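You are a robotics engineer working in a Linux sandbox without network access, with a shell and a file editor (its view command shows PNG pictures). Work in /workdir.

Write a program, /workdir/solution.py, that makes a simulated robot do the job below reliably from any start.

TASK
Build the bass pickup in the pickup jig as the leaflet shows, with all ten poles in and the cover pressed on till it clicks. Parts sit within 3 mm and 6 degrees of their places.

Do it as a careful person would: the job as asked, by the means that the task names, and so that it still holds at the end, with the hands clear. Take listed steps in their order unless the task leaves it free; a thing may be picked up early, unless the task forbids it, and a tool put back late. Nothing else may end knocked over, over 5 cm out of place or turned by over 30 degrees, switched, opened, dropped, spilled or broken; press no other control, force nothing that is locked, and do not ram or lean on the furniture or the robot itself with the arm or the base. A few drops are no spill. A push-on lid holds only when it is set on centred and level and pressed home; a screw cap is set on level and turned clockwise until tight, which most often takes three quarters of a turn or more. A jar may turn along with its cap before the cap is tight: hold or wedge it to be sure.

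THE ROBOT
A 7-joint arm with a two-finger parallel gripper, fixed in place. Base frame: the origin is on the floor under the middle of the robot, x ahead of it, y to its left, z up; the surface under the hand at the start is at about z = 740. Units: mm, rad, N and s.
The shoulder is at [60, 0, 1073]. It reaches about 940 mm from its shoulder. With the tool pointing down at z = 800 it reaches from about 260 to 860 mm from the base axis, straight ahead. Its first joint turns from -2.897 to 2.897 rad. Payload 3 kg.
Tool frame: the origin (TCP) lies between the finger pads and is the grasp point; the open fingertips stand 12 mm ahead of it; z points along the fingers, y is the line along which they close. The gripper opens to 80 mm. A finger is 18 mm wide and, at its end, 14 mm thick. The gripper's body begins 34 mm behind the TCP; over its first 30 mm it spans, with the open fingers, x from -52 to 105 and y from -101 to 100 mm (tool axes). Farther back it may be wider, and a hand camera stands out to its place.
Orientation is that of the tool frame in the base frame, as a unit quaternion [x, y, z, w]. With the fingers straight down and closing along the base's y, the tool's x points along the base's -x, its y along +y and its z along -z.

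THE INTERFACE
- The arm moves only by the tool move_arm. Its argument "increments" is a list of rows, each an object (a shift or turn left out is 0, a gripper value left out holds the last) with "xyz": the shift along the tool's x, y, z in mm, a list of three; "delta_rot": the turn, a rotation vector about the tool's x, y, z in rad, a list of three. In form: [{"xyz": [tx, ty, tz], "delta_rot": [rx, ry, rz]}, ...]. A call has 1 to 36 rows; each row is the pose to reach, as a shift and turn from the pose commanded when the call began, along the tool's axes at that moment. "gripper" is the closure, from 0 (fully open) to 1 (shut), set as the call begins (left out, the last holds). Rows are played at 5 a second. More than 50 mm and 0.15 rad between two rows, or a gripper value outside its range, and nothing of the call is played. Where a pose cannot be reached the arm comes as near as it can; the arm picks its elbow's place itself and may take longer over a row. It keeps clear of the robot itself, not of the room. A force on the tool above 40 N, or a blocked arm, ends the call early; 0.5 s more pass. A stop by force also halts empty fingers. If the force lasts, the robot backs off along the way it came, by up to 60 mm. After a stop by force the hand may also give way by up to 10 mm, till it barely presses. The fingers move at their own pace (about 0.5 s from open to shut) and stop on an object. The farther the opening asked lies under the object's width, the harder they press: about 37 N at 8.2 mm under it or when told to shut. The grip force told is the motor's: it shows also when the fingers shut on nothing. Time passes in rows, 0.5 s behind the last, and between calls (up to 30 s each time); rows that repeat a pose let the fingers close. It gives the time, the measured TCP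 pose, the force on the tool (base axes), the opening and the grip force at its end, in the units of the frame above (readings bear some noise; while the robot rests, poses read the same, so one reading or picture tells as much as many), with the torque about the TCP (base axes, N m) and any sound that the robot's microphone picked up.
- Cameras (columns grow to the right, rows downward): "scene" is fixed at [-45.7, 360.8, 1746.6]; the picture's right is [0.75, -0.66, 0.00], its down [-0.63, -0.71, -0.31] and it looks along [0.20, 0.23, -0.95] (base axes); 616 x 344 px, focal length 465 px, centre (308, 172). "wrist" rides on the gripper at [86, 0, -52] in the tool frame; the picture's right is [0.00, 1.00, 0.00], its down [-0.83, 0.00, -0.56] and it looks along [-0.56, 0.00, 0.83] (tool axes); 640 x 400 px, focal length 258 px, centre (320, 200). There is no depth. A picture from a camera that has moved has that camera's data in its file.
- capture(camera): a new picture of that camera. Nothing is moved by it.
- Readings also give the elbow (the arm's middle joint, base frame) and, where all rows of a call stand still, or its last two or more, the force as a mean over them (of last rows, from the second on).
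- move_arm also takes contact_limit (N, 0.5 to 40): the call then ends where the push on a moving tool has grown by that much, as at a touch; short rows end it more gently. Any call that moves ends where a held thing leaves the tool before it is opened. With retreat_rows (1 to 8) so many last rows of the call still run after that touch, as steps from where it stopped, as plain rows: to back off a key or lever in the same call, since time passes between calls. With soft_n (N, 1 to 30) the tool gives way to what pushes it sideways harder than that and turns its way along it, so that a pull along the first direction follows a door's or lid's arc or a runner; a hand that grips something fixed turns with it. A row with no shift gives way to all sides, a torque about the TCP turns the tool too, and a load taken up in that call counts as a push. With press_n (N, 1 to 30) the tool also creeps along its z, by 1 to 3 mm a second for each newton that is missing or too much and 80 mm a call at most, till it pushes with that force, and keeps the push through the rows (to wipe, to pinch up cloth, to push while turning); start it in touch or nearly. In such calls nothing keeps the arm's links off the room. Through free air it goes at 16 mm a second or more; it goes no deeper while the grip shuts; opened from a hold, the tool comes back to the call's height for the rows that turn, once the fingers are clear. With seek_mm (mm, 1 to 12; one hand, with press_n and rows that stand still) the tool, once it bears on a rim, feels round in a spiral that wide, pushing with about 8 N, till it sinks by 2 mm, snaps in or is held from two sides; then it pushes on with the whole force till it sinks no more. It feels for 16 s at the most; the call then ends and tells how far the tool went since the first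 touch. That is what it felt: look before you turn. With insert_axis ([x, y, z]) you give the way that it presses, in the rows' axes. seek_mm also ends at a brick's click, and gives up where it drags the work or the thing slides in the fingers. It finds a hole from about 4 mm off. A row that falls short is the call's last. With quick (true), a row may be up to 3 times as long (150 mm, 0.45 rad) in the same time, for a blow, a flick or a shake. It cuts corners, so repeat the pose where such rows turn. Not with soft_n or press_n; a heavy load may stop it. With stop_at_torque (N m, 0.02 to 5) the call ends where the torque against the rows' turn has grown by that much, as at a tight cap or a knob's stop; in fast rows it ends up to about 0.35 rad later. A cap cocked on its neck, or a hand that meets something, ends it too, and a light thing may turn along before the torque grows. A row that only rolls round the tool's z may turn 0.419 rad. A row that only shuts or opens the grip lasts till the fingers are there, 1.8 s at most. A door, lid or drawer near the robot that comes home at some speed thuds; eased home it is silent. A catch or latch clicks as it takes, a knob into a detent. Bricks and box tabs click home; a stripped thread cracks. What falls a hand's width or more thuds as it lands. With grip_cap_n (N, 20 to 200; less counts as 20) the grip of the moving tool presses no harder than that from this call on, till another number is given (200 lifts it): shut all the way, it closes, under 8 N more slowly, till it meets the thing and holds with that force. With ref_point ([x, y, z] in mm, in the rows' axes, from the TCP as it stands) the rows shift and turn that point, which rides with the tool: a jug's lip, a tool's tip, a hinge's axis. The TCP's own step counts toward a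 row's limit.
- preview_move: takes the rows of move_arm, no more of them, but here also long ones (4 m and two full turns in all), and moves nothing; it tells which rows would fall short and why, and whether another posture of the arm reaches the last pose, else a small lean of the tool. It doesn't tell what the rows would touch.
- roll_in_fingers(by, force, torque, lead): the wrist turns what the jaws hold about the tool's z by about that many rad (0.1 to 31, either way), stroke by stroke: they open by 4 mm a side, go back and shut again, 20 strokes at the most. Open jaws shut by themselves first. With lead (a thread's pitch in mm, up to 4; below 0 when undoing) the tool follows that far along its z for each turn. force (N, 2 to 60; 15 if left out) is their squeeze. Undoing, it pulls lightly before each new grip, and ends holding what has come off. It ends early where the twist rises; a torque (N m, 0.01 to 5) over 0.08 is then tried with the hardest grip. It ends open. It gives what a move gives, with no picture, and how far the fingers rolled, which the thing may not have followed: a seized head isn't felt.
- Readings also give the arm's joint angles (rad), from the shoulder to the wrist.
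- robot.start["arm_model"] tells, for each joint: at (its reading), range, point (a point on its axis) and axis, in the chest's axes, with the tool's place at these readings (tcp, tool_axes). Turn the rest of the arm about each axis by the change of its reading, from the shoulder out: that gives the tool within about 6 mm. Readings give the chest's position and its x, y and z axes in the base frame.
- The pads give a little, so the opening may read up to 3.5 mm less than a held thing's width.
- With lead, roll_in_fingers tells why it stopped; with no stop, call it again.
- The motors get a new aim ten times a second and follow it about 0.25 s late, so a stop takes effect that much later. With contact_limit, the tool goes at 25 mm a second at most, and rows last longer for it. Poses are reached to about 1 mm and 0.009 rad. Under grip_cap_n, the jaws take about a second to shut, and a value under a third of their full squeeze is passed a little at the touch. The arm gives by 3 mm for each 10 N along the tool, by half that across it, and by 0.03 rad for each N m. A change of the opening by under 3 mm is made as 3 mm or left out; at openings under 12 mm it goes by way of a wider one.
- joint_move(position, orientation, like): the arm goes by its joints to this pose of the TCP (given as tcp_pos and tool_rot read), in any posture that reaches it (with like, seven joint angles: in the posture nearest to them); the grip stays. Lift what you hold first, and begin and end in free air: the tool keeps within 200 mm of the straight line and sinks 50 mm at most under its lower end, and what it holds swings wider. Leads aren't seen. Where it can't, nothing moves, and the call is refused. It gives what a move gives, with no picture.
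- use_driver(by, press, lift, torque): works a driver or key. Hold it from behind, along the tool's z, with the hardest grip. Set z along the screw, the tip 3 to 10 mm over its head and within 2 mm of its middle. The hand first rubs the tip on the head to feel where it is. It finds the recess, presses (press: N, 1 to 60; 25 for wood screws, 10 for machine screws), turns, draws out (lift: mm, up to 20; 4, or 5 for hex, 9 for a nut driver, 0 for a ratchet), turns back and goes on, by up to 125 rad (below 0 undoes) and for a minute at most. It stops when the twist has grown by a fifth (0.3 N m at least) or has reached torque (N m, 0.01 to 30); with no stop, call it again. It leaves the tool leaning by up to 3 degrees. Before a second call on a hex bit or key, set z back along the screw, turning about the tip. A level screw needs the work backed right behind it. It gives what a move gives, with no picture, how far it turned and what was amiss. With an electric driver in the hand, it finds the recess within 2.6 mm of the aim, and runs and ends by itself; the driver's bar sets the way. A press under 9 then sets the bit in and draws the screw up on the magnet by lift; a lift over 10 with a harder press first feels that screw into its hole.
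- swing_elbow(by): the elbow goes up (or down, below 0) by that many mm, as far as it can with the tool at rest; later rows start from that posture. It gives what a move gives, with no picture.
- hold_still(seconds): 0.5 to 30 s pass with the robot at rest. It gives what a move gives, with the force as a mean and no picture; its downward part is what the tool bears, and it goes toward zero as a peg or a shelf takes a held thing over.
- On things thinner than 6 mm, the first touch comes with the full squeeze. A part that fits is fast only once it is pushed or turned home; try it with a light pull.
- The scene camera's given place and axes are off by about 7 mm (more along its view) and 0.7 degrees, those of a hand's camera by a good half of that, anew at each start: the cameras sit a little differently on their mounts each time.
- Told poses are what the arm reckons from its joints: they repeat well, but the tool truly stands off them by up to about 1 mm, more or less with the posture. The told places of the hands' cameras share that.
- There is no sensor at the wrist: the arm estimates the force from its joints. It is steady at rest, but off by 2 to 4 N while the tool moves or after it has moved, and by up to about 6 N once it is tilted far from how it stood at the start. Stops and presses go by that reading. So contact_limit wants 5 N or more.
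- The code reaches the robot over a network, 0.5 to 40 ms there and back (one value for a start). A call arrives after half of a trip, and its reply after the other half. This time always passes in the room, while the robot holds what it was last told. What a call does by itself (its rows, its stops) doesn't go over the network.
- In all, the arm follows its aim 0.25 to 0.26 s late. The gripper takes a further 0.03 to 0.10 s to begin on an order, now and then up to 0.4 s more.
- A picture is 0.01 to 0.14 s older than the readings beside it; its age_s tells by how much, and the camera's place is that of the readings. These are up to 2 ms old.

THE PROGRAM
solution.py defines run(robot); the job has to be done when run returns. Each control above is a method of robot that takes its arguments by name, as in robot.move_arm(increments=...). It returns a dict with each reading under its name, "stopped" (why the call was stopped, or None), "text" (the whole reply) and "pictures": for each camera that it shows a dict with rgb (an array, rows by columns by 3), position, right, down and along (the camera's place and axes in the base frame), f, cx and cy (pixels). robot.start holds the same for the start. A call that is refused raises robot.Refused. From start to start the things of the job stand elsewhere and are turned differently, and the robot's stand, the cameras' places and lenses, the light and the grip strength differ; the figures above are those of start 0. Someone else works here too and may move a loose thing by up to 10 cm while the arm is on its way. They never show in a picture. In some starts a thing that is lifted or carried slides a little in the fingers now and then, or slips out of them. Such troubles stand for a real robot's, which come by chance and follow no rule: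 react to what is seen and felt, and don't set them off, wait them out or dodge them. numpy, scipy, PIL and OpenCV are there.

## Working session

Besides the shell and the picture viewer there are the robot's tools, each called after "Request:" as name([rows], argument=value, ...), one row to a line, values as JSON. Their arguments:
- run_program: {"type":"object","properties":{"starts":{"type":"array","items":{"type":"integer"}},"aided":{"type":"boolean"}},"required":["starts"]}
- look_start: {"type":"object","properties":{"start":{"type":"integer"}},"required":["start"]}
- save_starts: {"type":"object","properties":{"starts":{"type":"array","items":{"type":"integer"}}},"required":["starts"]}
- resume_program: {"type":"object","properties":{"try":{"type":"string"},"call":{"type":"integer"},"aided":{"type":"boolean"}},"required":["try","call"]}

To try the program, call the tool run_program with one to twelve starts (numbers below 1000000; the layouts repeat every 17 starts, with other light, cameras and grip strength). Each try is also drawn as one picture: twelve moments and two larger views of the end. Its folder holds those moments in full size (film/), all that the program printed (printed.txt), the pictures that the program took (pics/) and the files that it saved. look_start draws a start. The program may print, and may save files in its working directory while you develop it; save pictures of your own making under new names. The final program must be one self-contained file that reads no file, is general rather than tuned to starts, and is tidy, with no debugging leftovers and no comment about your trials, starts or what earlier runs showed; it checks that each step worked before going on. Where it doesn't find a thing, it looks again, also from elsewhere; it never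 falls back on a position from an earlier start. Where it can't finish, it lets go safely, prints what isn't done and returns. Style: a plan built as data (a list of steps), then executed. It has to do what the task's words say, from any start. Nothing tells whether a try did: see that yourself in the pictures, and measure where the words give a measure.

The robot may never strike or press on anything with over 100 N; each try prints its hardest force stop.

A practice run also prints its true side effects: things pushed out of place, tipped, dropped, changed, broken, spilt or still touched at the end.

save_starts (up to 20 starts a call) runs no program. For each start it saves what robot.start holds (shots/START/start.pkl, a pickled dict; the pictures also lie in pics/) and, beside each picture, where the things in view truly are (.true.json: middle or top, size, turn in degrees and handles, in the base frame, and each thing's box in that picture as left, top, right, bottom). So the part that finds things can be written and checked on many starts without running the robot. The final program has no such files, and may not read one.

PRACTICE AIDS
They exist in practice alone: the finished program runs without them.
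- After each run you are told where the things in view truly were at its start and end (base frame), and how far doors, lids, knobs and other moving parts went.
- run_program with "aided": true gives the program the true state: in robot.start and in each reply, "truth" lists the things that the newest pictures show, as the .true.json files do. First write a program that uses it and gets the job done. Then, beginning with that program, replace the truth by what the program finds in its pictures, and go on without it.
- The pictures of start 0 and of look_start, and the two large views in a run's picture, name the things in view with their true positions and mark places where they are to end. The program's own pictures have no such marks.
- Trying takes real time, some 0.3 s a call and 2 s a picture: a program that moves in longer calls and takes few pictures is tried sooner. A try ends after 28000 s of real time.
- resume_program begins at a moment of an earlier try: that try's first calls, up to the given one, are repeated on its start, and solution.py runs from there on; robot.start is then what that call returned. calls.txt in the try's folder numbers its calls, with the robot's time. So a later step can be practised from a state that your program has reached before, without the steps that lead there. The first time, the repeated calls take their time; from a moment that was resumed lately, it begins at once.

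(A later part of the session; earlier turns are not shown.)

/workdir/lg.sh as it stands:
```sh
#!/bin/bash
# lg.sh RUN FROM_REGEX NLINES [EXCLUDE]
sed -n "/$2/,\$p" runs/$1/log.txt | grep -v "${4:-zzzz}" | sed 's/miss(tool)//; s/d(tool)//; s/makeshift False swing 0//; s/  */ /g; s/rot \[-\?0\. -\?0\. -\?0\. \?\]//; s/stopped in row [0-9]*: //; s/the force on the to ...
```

Request:
run_program(starts=[141,146,147,148,149,150,151,152,153,154,155,158])

```text
start 141: the program ran to its end; ended at 533 s after 344 calls; force stops 0; side effects: none; picture: runs/047_start141/film.png
truly, at the start (base frame, mm): green baseplate middle [-20.0, 737.0, 758.0], turned 2.0 degrees; wound bass coil middle [-150.0, 784.0, 747.0], turned 171.0 degrees; wound bass coil middle [-143.0, 660.0, 747.0], turned -95.0 degrees; pole piece middle [299.0, 543.0, 750.0], turned -159.0 degrees; pole piece middle [71.0, 546.0, 750.0], turned 26.0 degrees; pole piece middle [260.0, 756.0, 750.0], turned -153.0 degrees; pole piece middle [338.0, 532.0, 750.0], turned 90.0 degrees; pole piece middle [203.0, 787.0, 750.0], turned -170.0 degrees; pole piece middle [151.0, 555.0, 750.0], turned -169.0 degrees; pole piece middle [61.0, 668.0, 750.0], turned 67.0 degrees; black bass cover middle [110.0, 754.0, 749.0], turned -1.0 degrees; drilled pole block middle [237.0, 669.0, 749.0], turned -10.0 degrees; control pot middle [392.0, 626.0, 757.0], turned -35.0 degrees; baseplate rest middle [-20.0, 737.0, 747.0], turned 2.0 degrees; control pot middle [457.0, 560.0, 757.0], turned 20.0 degrees
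truly, at the end (base frame, mm): green baseplate middle [49.0, 605.0, 760.0], turned 0.0 degrees; wound bass coil middle [49.0, 593.0, 766.0], turned 180.0 degrees; wound bass coil middle [49.0, 616.0, 766.0], turned 0.0 degrees; pole piece middle [14.0, 593.0, 769.0], turned 172.0 degrees; pole piece middle [49.0, 593.0, 769.0], turned -159.0 degrees; pole piece middle [49.0, 617.0, 769.0], turned -48.0 degrees; pole piece middle [14.0, 616.0, 769.0], turned 27.0 degrees; pole piece middle [84.0, 593.0, 769.0], turned 166.0 degrees; pole piece middle [66.0, 593.0, 769.0], turned 91.0 degrees; pole piece middle [31.0, 594.0, 769.0], turned -110.0 degrees; pole piece middle [84.0, 617.0, 769.0], turned -105.0 degrees; pole piece middle [66.0, 617.0, 769.0], turned -169.0 degrees; pole piece middle [32.0, 617.0, 769.0], turned 157.0 degrees; black bass cover middle [49.0, 605.0, 768.0], turned 0.0 degrees; baseplate rest middle [-20.0, 737.0, 747.0], turned 2.0 degrees; drilled pole block middle [237.0, 669.0, 749.0], turned -10.0 degrees
put in pole 10: the part slipped out of the fingers
The pickup is built and its cover has clicked.

start 146: the program ran to its end; ended at 481 s after 309 calls; force stops 0; side effects: none; picture: runs/047_start146/film.png
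truly, at the start (base frame, mm): green baseplate middle [85.0, 733.0, 758.0], turned -21.0 degrees; wound bass coil middle [69.0, 498.0, 747.0], turned 7.0 degrees; wound bass coil middle [-60.0, 636.0, 747.0], turned -29.0 degrees; pole piece middle [249.0, 516.0, 750.0], turned 158.0 degrees; pole piece middle [336.0, 785.0, 750.0], turned -11.0 degrees; pole piece middle [261.0, 467.0, 750.0], turned 58.0 degrees; pole piece middle [235.0, 471.0, 750.0], turned 30.0 degrees; pole piece middle [276.0, 560.0, 750.0], turned -59.0 degrees; pole piece middle [395.0, 521.0, 750.0], turned -90.0 degrees; pole piece middle [386.0, 687.0, 750.0], turned 74.0 degrees; pole piece middle [165.0, 667.0, 750.0], turned -47.0 degrees; pole piece middle [298.0, 485.0, 750.0], turned 39.0 degrees; black bass cover middle [210.0, 725.0, 749.0], turned 0.0 degrees; drilled pole block middle [330.0, 630.0, 749.0], turned 0.0 degrees; control pot middle [492.0, 626.0, 757.0], turned -35.0 degrees
truly, at the end (base frame, mm): green baseplate middle [150.0, 606.0, 760.0], turned 0.0 degrees; wound bass coil middle [150.0, 617.0, 766.0], turned 0.0 degrees; wound bass coil middle [150.0, 594.0, 766.0], turned -180.0 degrees; pole piece middle [150.0, 617.0, 769.0], turned 160.0 degrees; pole piece middle [184.0, 594.0, 769.0], turned 12.0 degrees; pole piece middle [115.0, 594.0, 769.0], turned 117.0 degrees; pole piece middle [184.0, 617.0, 769.0], turned 29.0 degrees; pole piece middle [132.0, 617.0, 769.0], turned 125.0 degrees; pole piece middle [167.0, 617.0, 769.0], turned -59.0 degrees; pole piece middle [167.0, 594.0, 769.0], turned -8.0 degrees; pole piece middle [150.0, 594.0, 769.0], turned 34.0 degrees; pole piece middle [115.0, 617.0, 769.0], turned -46.0 degrees; pole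 piece middle [132.0, 594.0, 769.0], turned 20.0 degrees; black bass cover middle [150.0, 606.0, 768.0], turned 0.0 degrees; baseplate rest middle [85.0, 733.0, 747.0], turned -21.0 degrees; drilled pole block middle [330.0, 630.0, 749.0], turned 0.0 degrees
set coil 2 on its pins: the part slipped out of the fingers
The pickup is built and its cover has clicked.

start 147: the program ran to its end; ended at 496 s after 305 calls; force stops 0; side effects: none; picture: runs/047_start147/film.png
truly, at the start (base frame, mm): green baseplate middle [737.0, 367.0, 758.0], turned -87.0 degrees; wound bass coil middle [727.0, 478.0, 747.0], turned 31.0 degrees; wound bass coil middle [518.0, 535.0, 747.0], turned -71.0 degrees; pole piece middle [532.0, 94.0, 750.0], turned 58.0 degrees; pole piece middle [556.0, 195.0, 750.0], turned -163.0 degrees; pole piece middle [499.0, 126.0, 750.0], turned -95.0 degrees; pole piece middle [681.0, 235.0, 745.0], turned 81.0 degrees; pole piece middle [676.0, 307.0, 750.0], turned 74.0 degrees; pole piece middle [748.0, 34.0, 745.0], turned 73.0 degrees; pole piece middle [512.0, 223.0, 750.0], turned 38.0 degrees; black bass cover middle [450.0, 347.0, 749.0], turned -45.0 degrees
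truly, at the end (base frame, mm): green baseplate middle [606.0, 301.0, 760.0], turned -90.0 degrees; wound bass coil middle [595.0, 301.0, 766.0], turned 90.0 degrees; wound bass coil middle [617.0, 301.0, 766.0], turned -90.0 degrees; pole piece middle [616.0, 301.0, 769.0], turned 14.0 degrees; pole piece middle [595.0, 319.0, 769.0], turned 28.0 degrees; pole piece middle [595.0, 301.0, 769.0], turned 77.0 degrees; pole piece middle [617.0, 318.0, 769.0], turned -133.0 degrees; pole piece middle [595.0, 336.0, 769.0], turned -32.0 degrees; pole piece middle [616.0, 266.0, 769.0], turned 129.0 degrees; pole piece middle [595.0, 284.0, 769.0], turned -45.0 degrees; pole piece middle [617.0, 336.0, 769.0], turned 75.0 degrees; pole piece middle [595.0, 266.0, 769.0], turned -123.0 degrees; pole piece middle [616.0, 283.0, 769.0], turned 40.0 degrees; black bass cover middle [606.0, 301.0, 768.0], turned 90.0 degrees; baseplate rest middle [737.0, 367.0, 747.0], turned -87.0 degrees; drilled pole block middle [646.0, 90.0, 749.0], turned -101.0 degrees
The pickup is built and its cover has clicked.

start 148: the program ran to its end; ended at 441 s after 279 calls; force stops 0; side effects: none; picture: runs/047_start148/film.png
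truly, at the start (base frame, mm): green baseplate middle [527.0, 669.0, 758.0], turned -58.0 degrees; wound bass coil middle [324.0, 474.0, 747.0], turned -65.0 degrees; wound bass coil middle [386.0, 649.0, 747.0], turned 75.0 degrees; pole piece middle [404.0, 564.0, 750.0], turned -44.0 degrees; pole piece middle [460.0, 368.0, 750.0], turned 168.0 degrees; pole piece middle [553.0, 351.0, 750.0], turned 114.0 degrees; pole piece middle [631.0, 465.0, 750.0], turned 31.0 degrees; pole piece middle [634.0, 262.0, 750.0], turned 4.0 degrees; pole piece middle [651.0, 602.0, 750.0], turned 6.0 degrees; pole piece middle [752.0, 410.0, 750.0], turned -143.0 degrees; pole piece middle [489.0, 381.0, 750.0], turned 53.0 degrees; pole piece middle [617.0, 639.0, 750.0], turned -63.0 degrees; pole piece middle [529.0, 286.0, 750.0], turned 164.0 degrees; black bass cover middle [600.0, 560.0, 749.0], turned -35.0 degrees
truly, at the end (base frame, mm): green baseplate middle [499.0, 499.0, 760.0], turned -45.0 degrees; wound bass coil middle [507.0, 508.0, 766.0], turned -45.0 degrees; wound bass coil middle [491.0, 492.0, 766.0], turned 135.0 degrees; pole piece middle [482.0, 532.0, 769.0], turned -49.0 degrees; pole piece middle [519.0, 495.0, 769.0], turned 173.0 degrees; pole piece middle [491.0, 492.0, 769.0], turned 170.0 degrees; pole piece middle [506.0, 508.0, 769.0], turned 26.0 degrees; pole piece middle [466.0, 516.0, 769.0], turned 69.0 degrees; pole piece middle [504.0, 479.0, 769.0], turned 30.0 degrees; pole piece middle [479.0, 503.0, 769.0], turned -168.0 degrees; pole piece middle [495.0, 520.0, 769.0], turned 117.0 degrees; pole piece middle [516.0, 467.0, 769.0], turned -37.0 degrees; pole piece middle [532.0, 483.0, 769.0], turned 158.0 degrees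; black bass cover middle [499.0, 499.0, 768.0], turned -45.0 degrees; baseplate rest middle [527.0, 669.0, 747.0], turned -58.0 degrees; drilled pole block middle [646.0, 388.0, 749.0], turned -44.0 degrees
The pickup is built and its cover has clicked.

start 149: the program ran to its end; ended at 443 s after 279 calls; force stops 0; side effects: none; picture: runs/047_start149/film.png
truly, at the start (base frame, mm): green baseplate middle [75.0, 725.0, 758.0], turned 0.0 degrees; wound bass coil middle [124.0, 483.0, 747.0], turned 168.0 degrees; wound bass coil middle [-53.0, 735.0, 747.0], turned -19.0 degrees; pole piece middle [404.0, 739.0, 750.0], turned 102.0 degrees; pole piece middle [366.0, 728.0, 750.0], turned 39.0 degrees; pole piece middle [374.0, 514.0, 750.0], turned 93.0 degrees; pole piece middle [272.0, 687.0, 750.0], turned -44.0 degrees; pole piece middle [317.0, 539.0, 750.0], turned 84.0 degrees; pole piece middle [418.0, 766.0, 750.0], turned 114.0 degrees; pole piece middle [365.0, 478.0, 750.0], turned 2.0 degrees; pole piece middle [236.0, 467.0, 750.0], turned -76.0 degrees; pole piece middle [284.0, 771.0, 750.0], turned -138.0 degrees; pole piece middle [407.0, 644.0, 750.0], turned 90.0 degrees; black bass cover middle [199.0, 718.0, 749.0], turned 151.0 degrees; drilled pole block middle [330.0, 630.0, 749.0], turned 0.0 degrees; baseplate rest middle [75.0, 725.0, 747.0], turned 0.0 degrees
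truly, at the end (base frame, mm): green baseplate middle [151.0, 606.0, 760.0], turned 0.0 degrees; wound bass coil middle [151.0, 617.0, 766.0], turned -180.0 degrees; wound bass coil middle [151.0, 594.0, 766.0], turned 0.0 degrees; pole piece middle [133.0, 594.0, 769.0], turned 142.0 degrees; pole piece middle [151.0, 594.0, 769.0], turned -10.0 degrees; pole piece middle [151.0, 617.0, 769.0], turned 95.0 degrees; pole piece middle [116.0, 618.0, 769.0], turned -45.0 degrees; pole piece middle [168.0, 594.0, 769.0], turned 134.0 degrees; pole piece middle [186.0, 594.0, 769.0], turned 163.0 degrees; pole piece middle [168.0, 617.0, 769.0], turned 4.0 degrees; pole piece middle [133.0, 617.0, 769.0], turned -76.0 degrees; pole piece middle [116.0, 594.0, 769.0], turned -138.0 degrees; pole piece middle [185.0, 617.0, 769.0], turned 101.0 degrees; black bass cover middle [151.0, 606.0, 768.0], turned 180.0 degrees; baseplate rest middle [75.0, 725.0, 747.0], turned 0.0 degrees; drilled pole block middle [330.0, 630.0, 749.0], turned 0.0 degrees
The pickup is built and its cover has clicked.

start 150: the program ran to its end; ended at 452 s after 288 calls; force stops 0; side effects: none; picture: runs/047_start150/film.png
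truly, at the start (base frame, mm): green baseplate middle [507.0, 605.0, 758.0], turned -32.0 degrees; wound bass coil middle [411.0, 293.0, 747.0], turned 43.0 degrees; wound bass coil middle [412.0, 577.0, 747.0], turned -59.0 degrees; pole piece middle [725.0, 466.0, 750.0], turned 167.0 degrees; pole piece middle [409.0, 503.0, 750.0], turned -86.0 degrees; pole piece middle [789.0, 318.0, 750.0], turned 3.0 degrees; pole piece middle [675.0, 244.0, 750.0], turned -130.0 degrees; pole piece middle [725.0, 316.0, 750.0], turned -27.0 degrees; pole piece middle [557.0, 231.0, 750.0], turned 55.0 degrees; pole piece middle [757.0, 264.0, 750.0], turned 57.0 degrees; pole piece middle [544.0, 267.0, 750.0], turned -55.0 degrees; pole piece middle [428.0, 509.0, 745.0], turned -140.0 degrees; pole piece middle [414.0, 405.0, 750.0], turned 107.0 degrees; black bass cover middle [630.0, 480.0, 749.0], turned -104.0 degrees; drilled pole block middle [643.0, 318.0, 749.0], turned -45.0 degrees; control pot middle [755.0, 201.0, 757.0], turned -80.0 degrees
truly, at the end (base frame, mm): green baseplate middle [499.0, 428.0, 760.0], turned -45.0 degrees; wound bass coil middle [507.0, 437.0, 766.0], turned -45.0 degrees; wound bass coil middle [491.0, 421.0, 766.0], turned -45.0 degrees; pole piece middle [504.0, 408.0, 769.0], turned -148.0 degrees; pole piece middle [495.0, 449.0, 769.0], turned -173.0 degrees; pole piece middle [492.0, 420.0, 769.0], turned 0.0 degrees; pole piece middle [467.0, 445.0, 769.0], turned -63.0 degrees; pole piece middle [532.0, 412.0, 769.0], turned -31.0 degrees; pole piece middle [519.0, 424.0, 769.0], turned 50.0 degrees; pole piece middle [479.0, 433.0, 769.0], turned 33.0 degrees; pole piece middle [507.0, 437.0, 769.0], turned -110.0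 degrees; pole piece middle [516.0, 396.0, 769.0], turned 118.0 degrees; pole piece middle [482.0, 462.0, 769.0], turned 102.0 degrees; black bass cover middle [499.0, 428.0, 768.0], turned -45.0 degrees; baseplate rest middle [507.0, 605.0, 747.0], turned -32.0 degrees; drilled pole block middle [643.0, 318.0, 749.0], turned -45.0 degrees
The pickup is built and its cover has clicked.

start 151: the program ran to its end; ended at 418 s after 267 calls; force stops 0; side effects: none; picture: runs/047_start151/film.png
truly, at the start (base frame, mm): green baseplate middle [396.0, 648.0, 758.0], turned -67.0 degrees; wound bass coil middle [209.0, 443.0, 747.0], turned 44.0 degrees; wound bass coil middle [237.0, 703.0, 747.0], turned 138.0 degrees; pole piece middle [684.0, 440.0, 750.0], turned -72.0 degrees; pole piece middle [437.0, 361.0, 750.0], turned 170.0 degrees; pole piece middle [456.0, 282.0, 750.0], turned 165.0 degrees; pole piece middle [266.0, 491.0, 750.0], turned 72.0 degrees; pole piece middle [525.0, 424.0, 750.0], turned 67.0 degrees; pole piece middle [484.0, 547.0, 750.0], turned -130.0 degrees; pole piece middle [627.0, 547.0, 750.0], turned 170.0 degrees; pole piece middle [602.0, 330.0, 750.0], turned 140.0 degrees; pole piece middle [708.0, 392.0, 750.0], turned 169.0 degrees; pole piece middle [467.0, 391.0, 750.0], turned -58.0 degrees; black bass cover middle [326.0, 384.0, 749.0], turned -178.0 degrees; baseplate rest middle [396.0, 648.0, 747.0], turned -67.0 degrees
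truly, at the end (base frame, mm): green baseplate middle [428.0, 499.0, 760.0], turned -45.0 degrees; wound bass coil middle [435.0, 507.0, 766.0], turned 135.0 degrees; wound bass coil middle [420.0, 492.0, 766.0], turned 135.0 degrees; pole piece middle [432.0, 479.0, 769.0], turned -157.0 degrees; pole piece middle [448.0, 495.0, 769.0], turned 163.0 degrees; pole piece middle [408.0, 504.0, 769.0], turned 159.0 degrees; pole piece middle [460.0, 483.0, 769.0], turned 77.0 degrees; pole piece middle [435.0, 507.0, 769.0], turned 71.0 degrees; pole piece middle [411.0, 532.0, 769.0], turned -123.0 degrees; pole piece middle [395.0, 517.0, 769.0], turned 165.0 degrees; pole piece middle [419.0, 492.0, 769.0], turned 107.0 degrees; pole piece middle [444.0, 467.0, 769.0], turned 174.0 degrees; pole piece middle [423.0, 519.0, 769.0], turned -33.0 degrees; black bass cover middle [428.0, 499.0, 768.0], turned -45.0 degrees; baseplate rest middle [396.0, 648.0, 747.0], turned -67.0 degrees; drilled pole block middle [573.0, 389.0, 749.0], turned -45.0 degrees
The pickup is built and its cover has clicked.

start 152: the program ran to its end; ended at 442 s after 276 calls; force stops 0; side effects: none; picture: runs/047_start152/film.png
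truly, at the start (base frame, mm): green baseplate middle [113.0, 713.0, 758.0], turned 4.0 degrees; wound bass coil middle [47.0, 607.0, 747.0], turned -120.0 degrees; wound bass coil middle [-115.0, 570.0, 747.0], turned 153.0 degrees; pole piece middle [428.0, 498.0, 750.0], turned 100.0 degrees; black bass cover middle [163.0, 449.0, 749.0], turned 115.0 degrees; control pot middle [607.0, 560.0, 757.0], turned 20.0 degrees
truly, at the end (base frame, mm): green baseplate middle [200.0, 605.0, 760.0], turned 0.0 degrees; wound bass coil middle [199.0, 617.0, 766.0], turned 180.0 degrees; wound bass coil middle [199.0, 594.0, 766.0], turned -180.0 degrees; pole piece middle [217.0, 617.0, 769.0], turned -179.0 degrees; pole piece middle [164.0, 594.0, 769.0], turned -1.0 degrees; pole piece middle [234.0, 617.0, 769.0], turned 69.0 degrees; pole piece middle [199.0, 617.0, 769.0], turned -176.0 degrees; pole piece middle [199.0, 594.0, 769.0], turned -29.0 degrees; pole piece middle [165.0, 617.0, 769.0], turned -7.0 degrees; pole piece middle [182.0, 617.0, 769.0], turned 94.0 degrees; pole piece middle [217.0, 594.0, 769.0], turned 172.0 degrees; pole piece middle [182.0, 594.0, 769.0], turned 81.0 degrees; pole piece middle [234.0, 595.0, 769.0], turned -72.0 degrees; black bass cover middle [200.0, 605.0, 768.0], turned 180.0 degrees; baseplate rest middle [113.0, 713.0, 747.0], turned 4.0 degrees; drilled pole block middle [380.0, 630.0, 749.0], turned 0.0 degrees
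The pickup is built and its cover has clicked.

start 153: the program ran to its end; ended at 452 s after 279 calls; force stops 0; side effects: none; picture: runs/047_start153/film.png
truly, at the start (base frame, mm): green baseplate middle [43.0, 745.0, 758.0], turned 11.0 degrees; wound bass coil middle [-94.0, 620.0, 747.0], turned -169.0 degrees; wound bass coil middle [44.0, 496.0, 747.0], turned 131.0 degrees; pole piece middle [197.0, 590.0, 750.0], turned -144.0 degrees; pole piece middle [175.0, 777.0, 750.0], turned 4.0 degrees; pole piece middle [204.0, 795.0, 750.0], turned -154.0 degrees; pole piece middle [180.0, 542.0, 750.0], turned 141.0 degrees; pole piece middle [370.0, 518.0, 750.0], turned -46.0 degrees; pole piece middle [221.0, 490.0, 750.0], turned -42.0 degrees; pole piece middle [285.0, 531.0, 750.0], turned -153.0 degrees; pole piece middle [228.0, 616.0, 750.0], turned -14.0 degrees; pole piece middle [371.0, 660.0, 750.0], turned -103.0 degrees; black bass cover middle [361.0, 767.0, 749.0], turned 176.0 degrees; drilled pole block middle [280.0, 630.0, 749.0], turned 0.0 degrees; control pot middle [442.0, 626.0, 757.0], turned -35.0 degrees; control pot middle [507.0, 560.0, 757.0], turned 20.0 degrees
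truly, at the end (base frame, mm): green baseplate middle [99.0, 606.0, 760.0], turned 0.0 degrees; wound bass coil middle [99.0, 595.0, 766.0], turned 180.0 degrees; wound bass coil middle [99.0, 617.0, 766.0], turned 180.0 degrees; pole piece middle [81.0, 617.0, 769.0], turned -144.0 degrees; pole piece middle [135.0, 617.0, 769.0], turned -74.0 degrees; pole piece middle [117.0, 595.0, 769.0], turned -112.0 degrees; pole piece middle [64.0, 617.0, 769.0], turned -166.0 degrees; pole piece middle [99.0, 617.0, 769.0], turned -139.0 degrees; pole piece middle [99.0, 595.0, 769.0], turned -45.0 degrees; pole piece middle [116.0, 617.0, 769.0], turned -47.0 degrees; pole piece middle [64.0, 595.0, 769.0], turned -151.0 degrees; pole piece middle [134.0, 594.0, 769.0], turned -14.0 degrees; pole piece middle [82.0, 595.0, 769.0], turned -154.0 degrees; black bass cover middle [99.0, 606.0, 768.0], turned -180.0 degrees; baseplate rest middle [43.0, 745.0, 747.0], turned 11.0 degrees; drilled pole block middle [280.0, 630.0, 749.0], turned 0.0 degrees
The pickup is built and its cover has clicked.

start 154: the program ran to its end; ended at 640 s after 416 calls; force stops 0; side effects: none; picture: runs/047_start154/film.png
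truly, at the start (base frame, mm): green baseplate middle [563.0, 538.0, 758.0], turned -55.0 degrees; wound bass coil middle [378.0, 365.0, 747.0], turned 147.0 degrees; wound bass coil middle [387.0, 532.0, 747.0], turned -102.0 degrees; pole piece middle [484.0, 570.0, 750.0], turned 63.0 degrees; pole piece middle [749.0, 255.0, 750.0], turned 126.0 degrees; pole piece middle [477.0, 308.0, 750.0], turned 46.0 degrees; pole piece middle [616.0, 190.0, 750.0], turned 148.0 degrees; pole piece middle [563.0, 194.0, 750.0], turned 94.0 degrees; pole piece middle [752.0, 410.0, 750.0], turned -162.0 degrees; pole piece middle [713.0, 488.0, 750.0], turned 35.0 degrees; pole piece middle [499.0, 281.0, 750.0], turned -54.0 degrees; black bass cover middle [644.0, 417.0, 749.0], turned -60.0 degrees
truly, at the end (base frame, mm): green baseplate middle [534.0, 393.0, 760.0], turned -45.0 degrees; wound bass coil middle [543.0, 401.0, 766.0], turned 135.0 degrees; wound bass coil middle [527.0, 385.0, 766.0], turned -45.0 degrees; pole piece middle [552.0, 360.0, 769.0], turned -69.0 degrees; pole piece middle [514.0, 397.0, 769.0], turned 157.0 degrees; pole piece middle [518.0, 426.0, 769.0], turned 51.0 degrees; pole piece middle [502.0, 410.0, 769.0], turned 120.0 degrees; pole piece middle [555.0, 388.0, 769.0], turned 84.0 degrees; pole piece middle [543.0, 401.0, 769.0], turned 48.0 degrees; pole piece middle [568.0, 376.0, 769.0], turned 63.0 degrees; pole piece middle [526.0, 385.0, 769.0], turned -97.0 degrees; pole piece middle [539.0, 373.0, 769.0], turned 69.0 degrees; pole piece middle [531.0, 413.0, 769.0], turned 31.0 degrees; black bass cover middle [534.0, 393.0, 768.0], turned -45.0 degrees; baseplate rest middle [563.0, 538.0, 747.0], turned -55.0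 degrees; drilled pole block middle [679.0, 283.0, 749.0], turned -45.0 degrees
set coil 1 on its pins: the part slipped out of the fingers
set coil 2 on its pins: something is in the fingers' way at the coil
put in pole 3: the part slipped out of the fingers
The pickup is built and its cover has clicked.

start 155: the program ran to its end; ended at 568 s after 375 calls; force stops 1, the hardest at 40 N; side effects: none; picture: runs/047_start155/film.png
truly, at the start (base frame, mm): green baseplate middle [591.0, 40.0, 758.0], turned -124.0 degrees; wound bass coil middle [406.0, -220.0, 747.0], turned 155.0 degrees; wound bass coil middle [393.0, -96.0, 747.0], turned 10.0 degrees; pole piece middle [562.0, -270.0, 750.0], turned -105.0 degrees; pole piece middle [499.0, -375.0, 750.0], turned 128.0 degrees; pole piece middle [579.0, -402.0, 750.0], turned 39.0 degrees; pole piece middle [654.0, -384.0, 750.0], turned -21.0 degrees; pole piece middle [612.0, -247.0, 750.0], turned 38.0 degrees; pole piece middle [740.0, -407.0, 750.0], turned -32.0 degrees; pole piece middle [786.0, -305.0, 750.0], turned 63.0 degrees; pole piece middle [587.0, -277.0, 750.0], turned -112.0 degrees; pole piece middle [642.0, -422.0, 750.0], turned -40.0 degrees; pole piece middle [582.0, -41.0, 750.0], turned 46.0 degrees; black bass cover middle [733.0, -105.0, 749.0], turned -80.0 degrees; baseplate rest middle [591.0, 40.0, 747.0], turned -124.0 degrees
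truly, at the end (base frame, mm): green baseplate middle [606.0, -150.0, 760.0], turned -90.0 degrees; wound bass coil middle [617.0, -150.0, 766.0], turned 90.0 degrees; wound bass coil middle [595.0, -150.0, 766.0], turned 90.0 degrees; pole piece middle [595.0, -168.0, 769.0], turned -106.0 degrees; pole piece middle [618.0, -168.0, 769.0], turned 147.0 degrees; pole piece middle [618.0, -186.0, 769.0], turned 48.0 degrees; pole piece middle [595.0, -150.0, 769.0], turned -60.0 degrees; pole piece middle [617.0, -116.0, 769.0], turned 40.0 degrees; pole piece middle [595.0, -133.0, 769.0], turned 8.0 degrees; pole piece middle [618.0, -150.0, 769.0], turned 132.0 degrees; pole piece middle [595.0, -185.0, 769.0], turned -110.0 degrees; pole piece middle [595.0, -115.0, 769.0], turned 19.0 degrees; pole piece middle [617.0, -133.0, 769.0], turned 45.0 degrees; black bass cover middle [606.0, -150.0, 768.0], turned -90.0 degrees; drilled pole block middle [630.0, -330.0, 749.0], turned -90.0 degrees; baseplate rest middle [591.0, 40.0, 747.0], turned -124.0 degrees
check the poles: no loose pole is to be seen
The pickup is built and its cover has clicked.

start 158: the program ran to its end; ended at 526 s after 329 calls; force stops 0; side effects: none; picture: runs/047_start158/film.png
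truly, at the start (base frame, mm): green baseplate middle [-20.0, 737.0, 758.0], turned 2.0 degrees; wound bass coil middle [-150.0, 784.0, 747.0], turned 171.0 degrees; wound bass coil middle [-143.0, 660.0, 747.0], turned -95.0 degrees; pole piece middle [10.0, 793.0, 750.0], turned 172.0 degrees; pole piece middle [299.0, 543.0, 750.0], turned -159.0 degrees; pole piece middle [23.0, 514.0, 750.0], turned -49.0 degrees; pole piece middle [71.0, 546.0, 750.0], turned 26.0 degrees; pole piece middle [338.0, 532.0, 750.0], turned 90.0 degrees; pole piece middle [-32.0, 525.0, 750.0], turned -106.0 degrees; pole piece middle [151.0, 555.0, 750.0], turned -169.0 degrees; pole piece middle [61.0, 668.0, 750.0], turned 67.0 degrees; black bass cover middle [110.0, 754.0, 749.0], turned -1.0 degrees; baseplate rest middle [-20.0, 737.0, 747.0], turned 2.0 degrees
truly, at the end (base frame, mm): green baseplate middle [50.0, 606.0, 760.0], turned 0.0 degrees; wound bass coil middle [50.0, 595.0, 766.0], turned 180.0 degrees; wound bass coil middle [50.0, 617.0, 766.0], turned 0.0 degrees; pole piece middle [85.0, 617.0, 769.0], turned -119.0 degrees; pole piece middle [33.0, 595.0, 769.0], turned 152.0 degrees; pole piece middle [32.0, 617.0, 769.0], turned 41.0 degrees; pole piece middle [67.0, 595.0, 769.0], turned 76.0 degrees; pole piece middle [85.0, 595.0, 769.0], turned 168.0 degrees; pole piece middle [50.0, 595.0, 769.0], turned 90.0 degrees; pole piece middle [15.0, 594.0, 769.0], turned -170.0 degrees; pole piece middle [67.0, 617.0, 769.0], turned -56.0 degrees; pole piece middle [50.0, 617.0, 769.0], turned -169.0 degrees; pole piece middle [15.0, 617.0, 769.0], turned 68.0 degrees; black bass cover middle [50.0, 606.0, 768.0], turned 0.0 degrees; baseplate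 rest middle [-20.0, 737.0, 747.0], turned 2.0 degrees; drilled pole block middle [237.0, 669.0, 749.0], turned -10.0 degrees
set coil 2 on its pins: the coil is not where it was
The pickup is built and its cover has clicked.
```

```bash
cd /workdir; W=150 ./lg.sh 047_start155 "STEP check the poles" 16 "sight_in_hand"; grep -B2 "passed its limit" runs/047_start155/log.txt | cut -c1-170; echo ==154; W=170 ./lg.sh 047_start154 "STEP set coil 2" 14 "sight_in_hand\|confirm"; echo ==158; W=170 ./lg.sh 047_start158 "STEP set coil 2" 12 "sight_in_hand\|confirm"; grep -h "  poles " runs/04[3467]*/log.txt | awk '{print $NF}' | sort | uniq -c
```

```text
[384.1] STEP check the poles [-0.7 0.5 0.3 2.2 -0.3 0.6 -1.7]
[391.8] look_at_holes pic70 share 0.89 [-0.88 -0.37 -0.41] rot [0. 0. -0.] at [605.6 -150.9 739.1]
[391.8] poles .xxxxxxxxx
[391.8] PRINT check the poles: no loose pole is to be seen
[398.3] look_at_holes pic72 share 0.86 [-0.96 -0.31 -0.45] rot [0. 0. -0.] at [605.7 -150.8 739.1]
[398.3] poles xx.xxxxxxx
[419.8] choose look at the pole: cost 7.7 [616.3 -180. 861.4] yaw-1 p-5.0 r0.0 open 80 
[430.5] choose look at the pole: cost 7.6 [606.3 -120.8 861.4] yaw-1 p-5.0 r0.0 open 80 
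[432.5] choose look at the pole: cost 7.7 [600.3 -165.8 861.4] yaw-46 p-5.0 r0.0 open 80 
[435.5] choose look at the pole: cost 7.7 [599.9 -193.8 861.4] yaw-46 p-5.0 r0.0 open 80 
[437.3] choose look at the pole: cost 7.5 [600.6 -150.8 861.4] yaw-46 p-5.0 r0.0 open 80 
[439.3] choose look at the pole: cost 7.7 [600.1 -180.8 861.4] yaw-46 p-5.0 r0.0 open 80 
[441.1] choose look at the pole: cost 7.6 [379.9 244. 810.1] yaw-46 p-25.0 r0.0 open 80 
[445.3] choose look at the pole: cost 8.1 [846.8 285.8 829.1] yaw-1 p20.0 r0.0 open 80 strain 0.1
[476.7] choose look at the pole: cost 7.7 [606.8 -150.8 861.4] yaw-1 p-5.0 r0.0 open 80 
[495.6] choose look at the pole: cost 7.8 [607.3 -120.8 861.4] yaw-1 p-5.0 r0.0 open 80 
[ 136.0]   lined up [ 590.9 -150.7  781.5] yaw89 p0.0 r-7.0 drop 3.0 grip [-0.12 -0.   23.6 ]
[ 138.9]    lower -> short 0.0 miss(tool) [-0.05  0.17 -0.69] at [ 590.6 -150.6  783.2] yaw89 p0.1 r-7.2 Fz 0.5
[ 139.7]    release: [ 589.8 -150.5  783.3] yaw89 p0.1 r-7.2 w29.1 F[-1.1  0.7 -0.7] stopped in row 1: the force on the tool passed its limit at  []
==154
[178.9] STEP set coil 2 on its pins [0.9 0.6 -0.2 2. 0.2 0.6 -0.2]
[178.9] choose take the coil: cost 0.1 [387.1 531.4 762.2] yaw78 p0.0 r0.0 open 36 
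[182.9] look_again pic38 share 1.00 [-0.07 0.04 0.38] at [387.1 531.5 738.3] tilt 0
[187.6] <genexpr>: [387.4 532.2 765.8] yaw78 p0.1 r0.1 w34.8 F[-2. 1.1 2.1] touch []
[187.6] lower -> short 4.0 [-0.77 -0.2 -4.01] at [387.4 532.2 765.8] yaw78 p0.1 r0.1 Fz 2.1
[187.6] PRINT set coil 2 on its pins: something is in the fingers' way at the coil
[196.4] wrong colour coil [525.49 383.94 757.67]
[217.8] survey [('pole ', 678, 282, 739), ('coil', 387, 587, 739), ('cover', 643, 416, 739), ('pole', 476, 308, 749), ('pole', 578, 154, 749), ('pole', 615, 190, 749), ('
[217.8] choose take the coil: cost 0.4 [387.4 587.2 762.2] yaw79 p0.0 r0.0 open 36 
[232.1] look_again pic49 share 1.00 [0.03 0.31 0.45] at [387.1 587.2 738.2] tilt 0
[236.2] lower -> short 0.0 [-0.06 -0.23 0.12] at [387.3 587.2 761.6] yaw79 p0.3 r-0.2 Fz 1.1
[238.6] grip: [387.3 587.2 761.7] yaw79 p0.3 r-0.2 w21.1 F[-2.9 -0.1 1.2] []
[239.9] choose fit the coil: cost 0.5 [524.3 381.6 781. ] yaw135 p0.0 r-7.0 open 28 
[243.3] follow_slide grip [0.17 0. 23.48] 
==158
[125.3] STEP set coil 2 on its pins [1.3 0.6 0.3 2. -0.3 0.5 0.2]
[125.3] choose take the coil: cost 9.9 [-148.8 781.1 761.3] yaw170 p8.0 r-17.8 open 36 makeshift True swing 0 
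[131.0] PRINT set coil 2 on its pins: the coil is not where it was
[141.8] wrong colour coil [50.66 594.03 759.07]
[163.9] survey [('pole ', 238, 669, 740), ('coil', -228, 794, 740), ('cover', 111, 755, 740), ('pole', 72, 546, 750), ('pole', 152, 555, 750), ('pole', -31, 525, 750), ('
[163.9] choose take the coil: cost 11.7 [-216.7 787.8 761.3] yaw169 p8.0 r-17.8 open 36 makeshift True swing 0 strain 0.3
[180.1] look_again pic36 share 0.97 [0.58 0.17 -0.69] at [-227. 793. 740.6] tilt 0
[184.1] lower -> short 0.0 [0.19 -0.03 -0.69] at [-215.9 787.1 763.3] yaw169 p7.8 r-17.9 Fz 0.8
[186.0] grip: [-215.8 787. 763. ] yaw169 p7.8 r-17.9 w22.1 F[2.4 0.1 0.7] []
[187.4] choose put the coil down: cost 2.0 [-156.5 665.8 763.2] yaw198 p8.0 r-17.8 open 34 
[193.2] lower -> short 0.0 [-0.1 -0.46 -1.13] at [-156.5 665.9 762.9] yaw198 p8.0 r-18.0 Fz 0.5
[196.6] choose take the coil: cost 0.5 [-169.2 665.6 763.6] yaw199 p0.0 r-0.0 open 36 
      1 .xxxxxxxxx
      2 x.........
      1 xx........
      1 xx.xxxxxxx
      1 xxx.......
      3 xxxxxx....
      1 xxxxxxx...
      2 xxxxxxxxx.
     36 xxxxxxxxxx
```

```bash
cd /workdir && ls && wc -l src/*.py && cat build.sh
```

```text
ba1.py
ba2.py
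ba3.py
ba4.py
build.sh
cam.py
core.py
data.py
dev.py
edit.py
exp_collect.py
exp_tw.py
faults.py
final_041.py
final_045.py
leaf.py
lg.sh
lib0.py
meas.py
mont.py
montage.py
ov.py
pics
resume.py
runs
shots
sm.py
solution.py
src
src_016
src_021
src_027
src_040
src_044
start0
t10.py
t11.py
t12.py
t13.py
t14.py
t15.py
t16.py
t17.py
t18.py
t19.py
t2.py
t20.py
t21.py
t22.py
t3.py
t4.py
t5.py
t6.py
t7.py
t8.py
t9.py
t_ag2.py
t_again.py
t_cal.py
t_cal2.py
t_dim.py
t_plan.py
t_scene.py
t_sv.py
tmp
  103 src/1_geometry.py
  128 src/2_shapes.py
  217 src/3_vision.py
  222 src/4_bench.py
  179 src/5_arm.py
  116 src/6_plan.py
  587 src/7_job.py
 1552 total
#!/bin/bash
# build.sh [extra files]: core.py = the program, solution.py = program + extras
cd /workdir; cat src/[0-9]_*.py > core.py; cat core.py "$@" > solution.py
```

```bash
cd /workdir && grep -n "def \|^class " src/*.py | head -200
```

```text
src/1_geometry.py:20:class Trouble(Exception):
src/1_geometry.py:29:def shift(x=0.0, y=0.0, z=0.0):
src/1_geometry.py:35:def turn(axis, degrees):
src/1_geometry.py:43:def nudge(change):
src/1_geometry.py:50:def apply(pose, points):
src/1_geometry.py:54:def hand_pose(position, yaw, pitch=0.0, roll=0.0):
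src/1_geometry.py:59:def heading(vector):
src/1_geometry.py:63:def wrap(degrees):
src/1_geometry.py:67:def tilt(pose):
src/1_geometry.py:71:def levelled(pose):
src/1_geometry.py:75:def raised(pose, by):
src/1_geometry.py:79:def gap(a, b):
src/1_geometry.py:84:def circle(x, y, z, radius, corners=16):
src/1_geometry.py:89:def rectangle(half_x, half_y, z, rounding=0.0):
src/1_geometry.py:96:def prism(ring, z):
src/1_geometry.py:100:def box(xs, ys, zs):
src/2_shapes.py:9:class Shape:
src/2_shapes.py:31:def displacement(shape, a, b):
src/2_shapes.py:36:def make_jig():
src/2_shapes.py:49:def make_block():
src/2_shapes.py:57:def make_plate():
src/2_shapes.py:63:def make_coil():
src/2_shapes.py:72:def make_fallen_coil():
src/2_shapes.py:82:def make_cover():
src/2_shapes.py:88:def make_pole():
src/2_shapes.py:95:def stub(excess):
src/2_shapes.py:102:def make_bar(name, half_x, half_y, height):
src/2_shapes.py:125:def on_both_fingers(points, opening):
src/3_vision.py:3:def camera_pose(data):
src/3_vision.py:9:def tones(rgb):
src/3_vision.py:15:def disc(radius):
src/3_vision.py:19:class Picture:
src/3_vision.py:22:    def __init__(self, data, tcp=None, opening=None, eye=NOMINAL_EYE):
src/3_vision.py:32:    def camera(self):
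src/3_vision.py:35:    def pixels(self, in_camera):
src/3_vision.py:38:    def project(self, points):
src/3_vision.py:41:    def open_view(self, bodies=()):
src/3_vision.py:50:    def sample(self, image, pixels):
src/3_vision.py:54:    def detail(self, points, bodies=()):
src/3_vision.py:61:class Grid:
src/3_vision.py:64:    def __init__(self, pose, half_x, half_y, cell):
src/3_vision.py:68:    def points(self, z):
src/3_vision.py:72:    def at(self, column, row):
src/3_vision.py:75:    def lay(self, picture, z, bodies=()):
src/3_vision.py:80:    def cells(self, points):
src/3_vision.py:83:    def footprint(self, bodies, margin):
src/3_vision.py:89:    def mosaic(self, pictures, z, bodies=()):
src/3_vision.py:98:def match(shape, pictures, grid, count=1, z=0.0):
src/3_vision.py:130:def trace(picture, outlines, to_camera, view, radius):
src/3_vision.py:169:def fit(sights, spread, radii, start=0.0):
src/3_vision.py:179:    def misses(x):
src/3_vision.py:197:def by_share(measured):
src/3_vision.py:201:def measure(outlines, guess, pictures, spread, hidden=(), radii=(8, 5, 3, 2, 2)):
src/3_vision.py:206:    def sight(index, picture):
src/4_bench.py:3:class Thing:
src/4_bench.py:6:    def __init__(self, shape, pose):
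src/4_bench.py:10:    def body(self):
src/4_bench.py:13:    def distance(self, points):
src/4_bench.py:24:def lying(pose):
src/4_bench.py:28:def greyness(layer, wood):
src/4_bench.py:33:def spot_poles(pictures, grid, z, wood, things, glossy):
src/4_bench.py:69:def calibrate(pictures, jig):
src/4_bench.py:74:    def sight(index, picture):
src/4_bench.py:75:        def place(x):
src/4_bench.py:80:    def offset(picture):
src/4_bench.py:94:class Bench:
src/4_bench.py:100:    def __init__(self, jig):
src/4_bench.py:107:    def things(self):
src/4_bench.py:110:    def every(self, shape):
src/4_bench.py:113:    def parts(self, shape):
src/4_bench.py:116:    def missing(self, shape):
src/4_bench.py:119:    def survey(self, pictures, half_x, half_y):
src/4_bench.py:134:    def find_parts(self, shape, pictures, grid):
src/4_bench.py:152:    def has_colour(self, shape, pose, pictures):
src/4_bench.py:156:        def difference(other):
src/4_bench.py:162:    def find_poles(self, pictures):
src/4_bench.py:187:    def lacks_pole(self, pose):
src/4_bench.py:191:    def map_clutter(self, pictures):
src/4_bench.py:207:    def clearance(self, points, without=()):
src/5_arm.py:7:def bearing(position):
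src/5_arm.py:11:def lean_and_yaw(pose):
src/5_arm.py:20:def strain(pose):
src/5_arm.py:29:def path(start, end, stride, twist=7.5):
src/5_arm.py:39:class Arm:
src/5_arm.py:42:    def __init__(self, robot):
src/5_arm.py:47:    def tool(self):
src/5_arm.py:53:    def opening(self):
src/5_arm.py:57:    def twisted(self):
src/5_arm.py:61:    def pose_at(self, angles):
src/5_arm.py:70:    def joint_move(self, pose, like):
src/5_arm.py:77:    def untwist(self, pose):
src/5_arm.py:80:    def come_over(self):
src/5_arm.py:90:    def rows(self, poses):
src/5_arm.py:95:    def preview(self, *waypoints):
src/5_arm.py:99:    def can_reach(self, *waypoints):
src/5_arm.py:102:    def meets_body(self, pose):
src/5_arm.py:105:    def play(self, poses, **options):
src/5_arm.py:122:    def glide(self, poses, **options):
src/5_arm.py:128:    def go(self, *waypoints, stride=35, opening=None):
src/5_arm.py:136:    def arrive(self):
src/5_arm.py:146:    def lower(self, target, slow_from, force=7):
src/5_arm.py:153:    def feel_in(self, width):
src/5_arm.py:158:    def grip(self, width):
src/5_arm.py:164:    def release(self, opening):
src/5_arm.py:168:    def look(self):
src/5_arm.py:173:def viewpoint(point, yaw, pitch, distance):
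src/6_plan.py:10:def fingers_at(pose, opening):
src/6_plan.py:14:def tips_at(point, yaw, pitch, roll, offset=0.0):
src/6_plan.py:19:def above(pose, opening, level):
src/6_plan.py:24:def part_grasps(thing, depth, level):
src/6_plan.py:41:def round_grasps():
src/6_plan.py:48:def standing_grasps(thing):
src/6_plan.py:53:def swinging_grasps(thing):
src/6_plan.py:66:def freeing_grasps(thing):
src/6_plan.py:71:    def between_pads(pose, slack):
src/6_plan.py:90:def low_on(pose, pole, lift=0.0):
src/6_plan.py:95:def tightness(bench, option, without=()):
src/6_plan.py:105:def ranked(options, further_cost):
src/7_job.py:22:class Job:
src/7_job.py:29:    def __init__(self, robot):
src/7_job.py:37:    def room(self, pose, opening):
src/7_job.py:46:    def travel(self, target, opening=None):
src/7_job.py:60:    def view(self, point, yaw, pitch, distance, opening=80):
src/7_job.py:64:    def choose(self, options, further_cost, what):
src/7_job.py:66:        def cost(option):
src/7_job.py:75:    def free_arm(self):
src/7_job.py:82:    def find_jig(self):
src/7_job.py:100:    def calibrate_camera(self):
src/7_job.py:109:    def survey(self, *earlier):
src/7_job.py:131:    def seat_pose(self, seat):
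src/7_job.py:134:    def look_again(self, thing, picture, least_share=0.55):
src/7_job.py:152:    def look_closely(self, pole):
src/7_job.py:161:    def sight_in_hand(self, picture, guess):
src/7_job.py:175:    def follow_slide(self, picture):
src/7_job.py:182:    def look_at_holes(self, pictures, rows):
src/7_job.py:195:    def restack(self, stack):
src/7_job.py:200:    def hole_is_empty(self, seat, picture):
src/7_job.py:206:    def pole_excess(self, seat, picture):
src/7_job.py:214:    def look_at_stack(self):
src/7_job.py:220:    def confirm_part(self, seat, pictures):
src/7_job.py:237:    def count_poles(self, pictures):
src/7_job.py:244:    def is_proud(self, seat):
src/7_job.py:249:    def grasps(self, thing, depth):
src/7_job.py:254:    def depth(self, seat):
src/7_job.py:260:    def easiest(self, seat):
src/7_job.py:262:        def cost(thing):
src/7_job.py:275:    def pick(self, thing, depth):
src/7_job.py:302:    def fetch(self, seat):
src/7_job.py:317:    def put_down(self, option, pose):
src/7_job.py:327:    def set_aside(self):
src/7_job.py:341:        def crowding(option):
src/7_job.py:352:    def stand_up(self, swing):
src/7_job.py:377:    def roll_over(self):
src/7_job.py:393:    def line_up(self, seat):
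src/7_job.py:402:        def seating(angle):
src/7_job.py:405:        def drop(pose):
src/7_job.py:409:        def cost(option):
src/7_job.py:429:    def let_go(self):
src/7_job.py:434:    def fit_part(self, seat):
src/7_job.py:456:    def fit_pole(self, seat):
src/7_job.py:462:    def insert_pole(self, seat):
src/7_job.py:484:    def press_pole(self, seat):
src/7_job.py:492:    def check_poles(self):
src/7_job.py:500:    def press_cover(self):
src/7_job.py:514:    def clear_hand(self):
src/7_job.py:521:    def free_hand(self):
src/7_job.py:531:    def take_stock(self):
src/7_job.py:564:def carry_out(job, step):
src/7_job.py:579:def run(robot):
```

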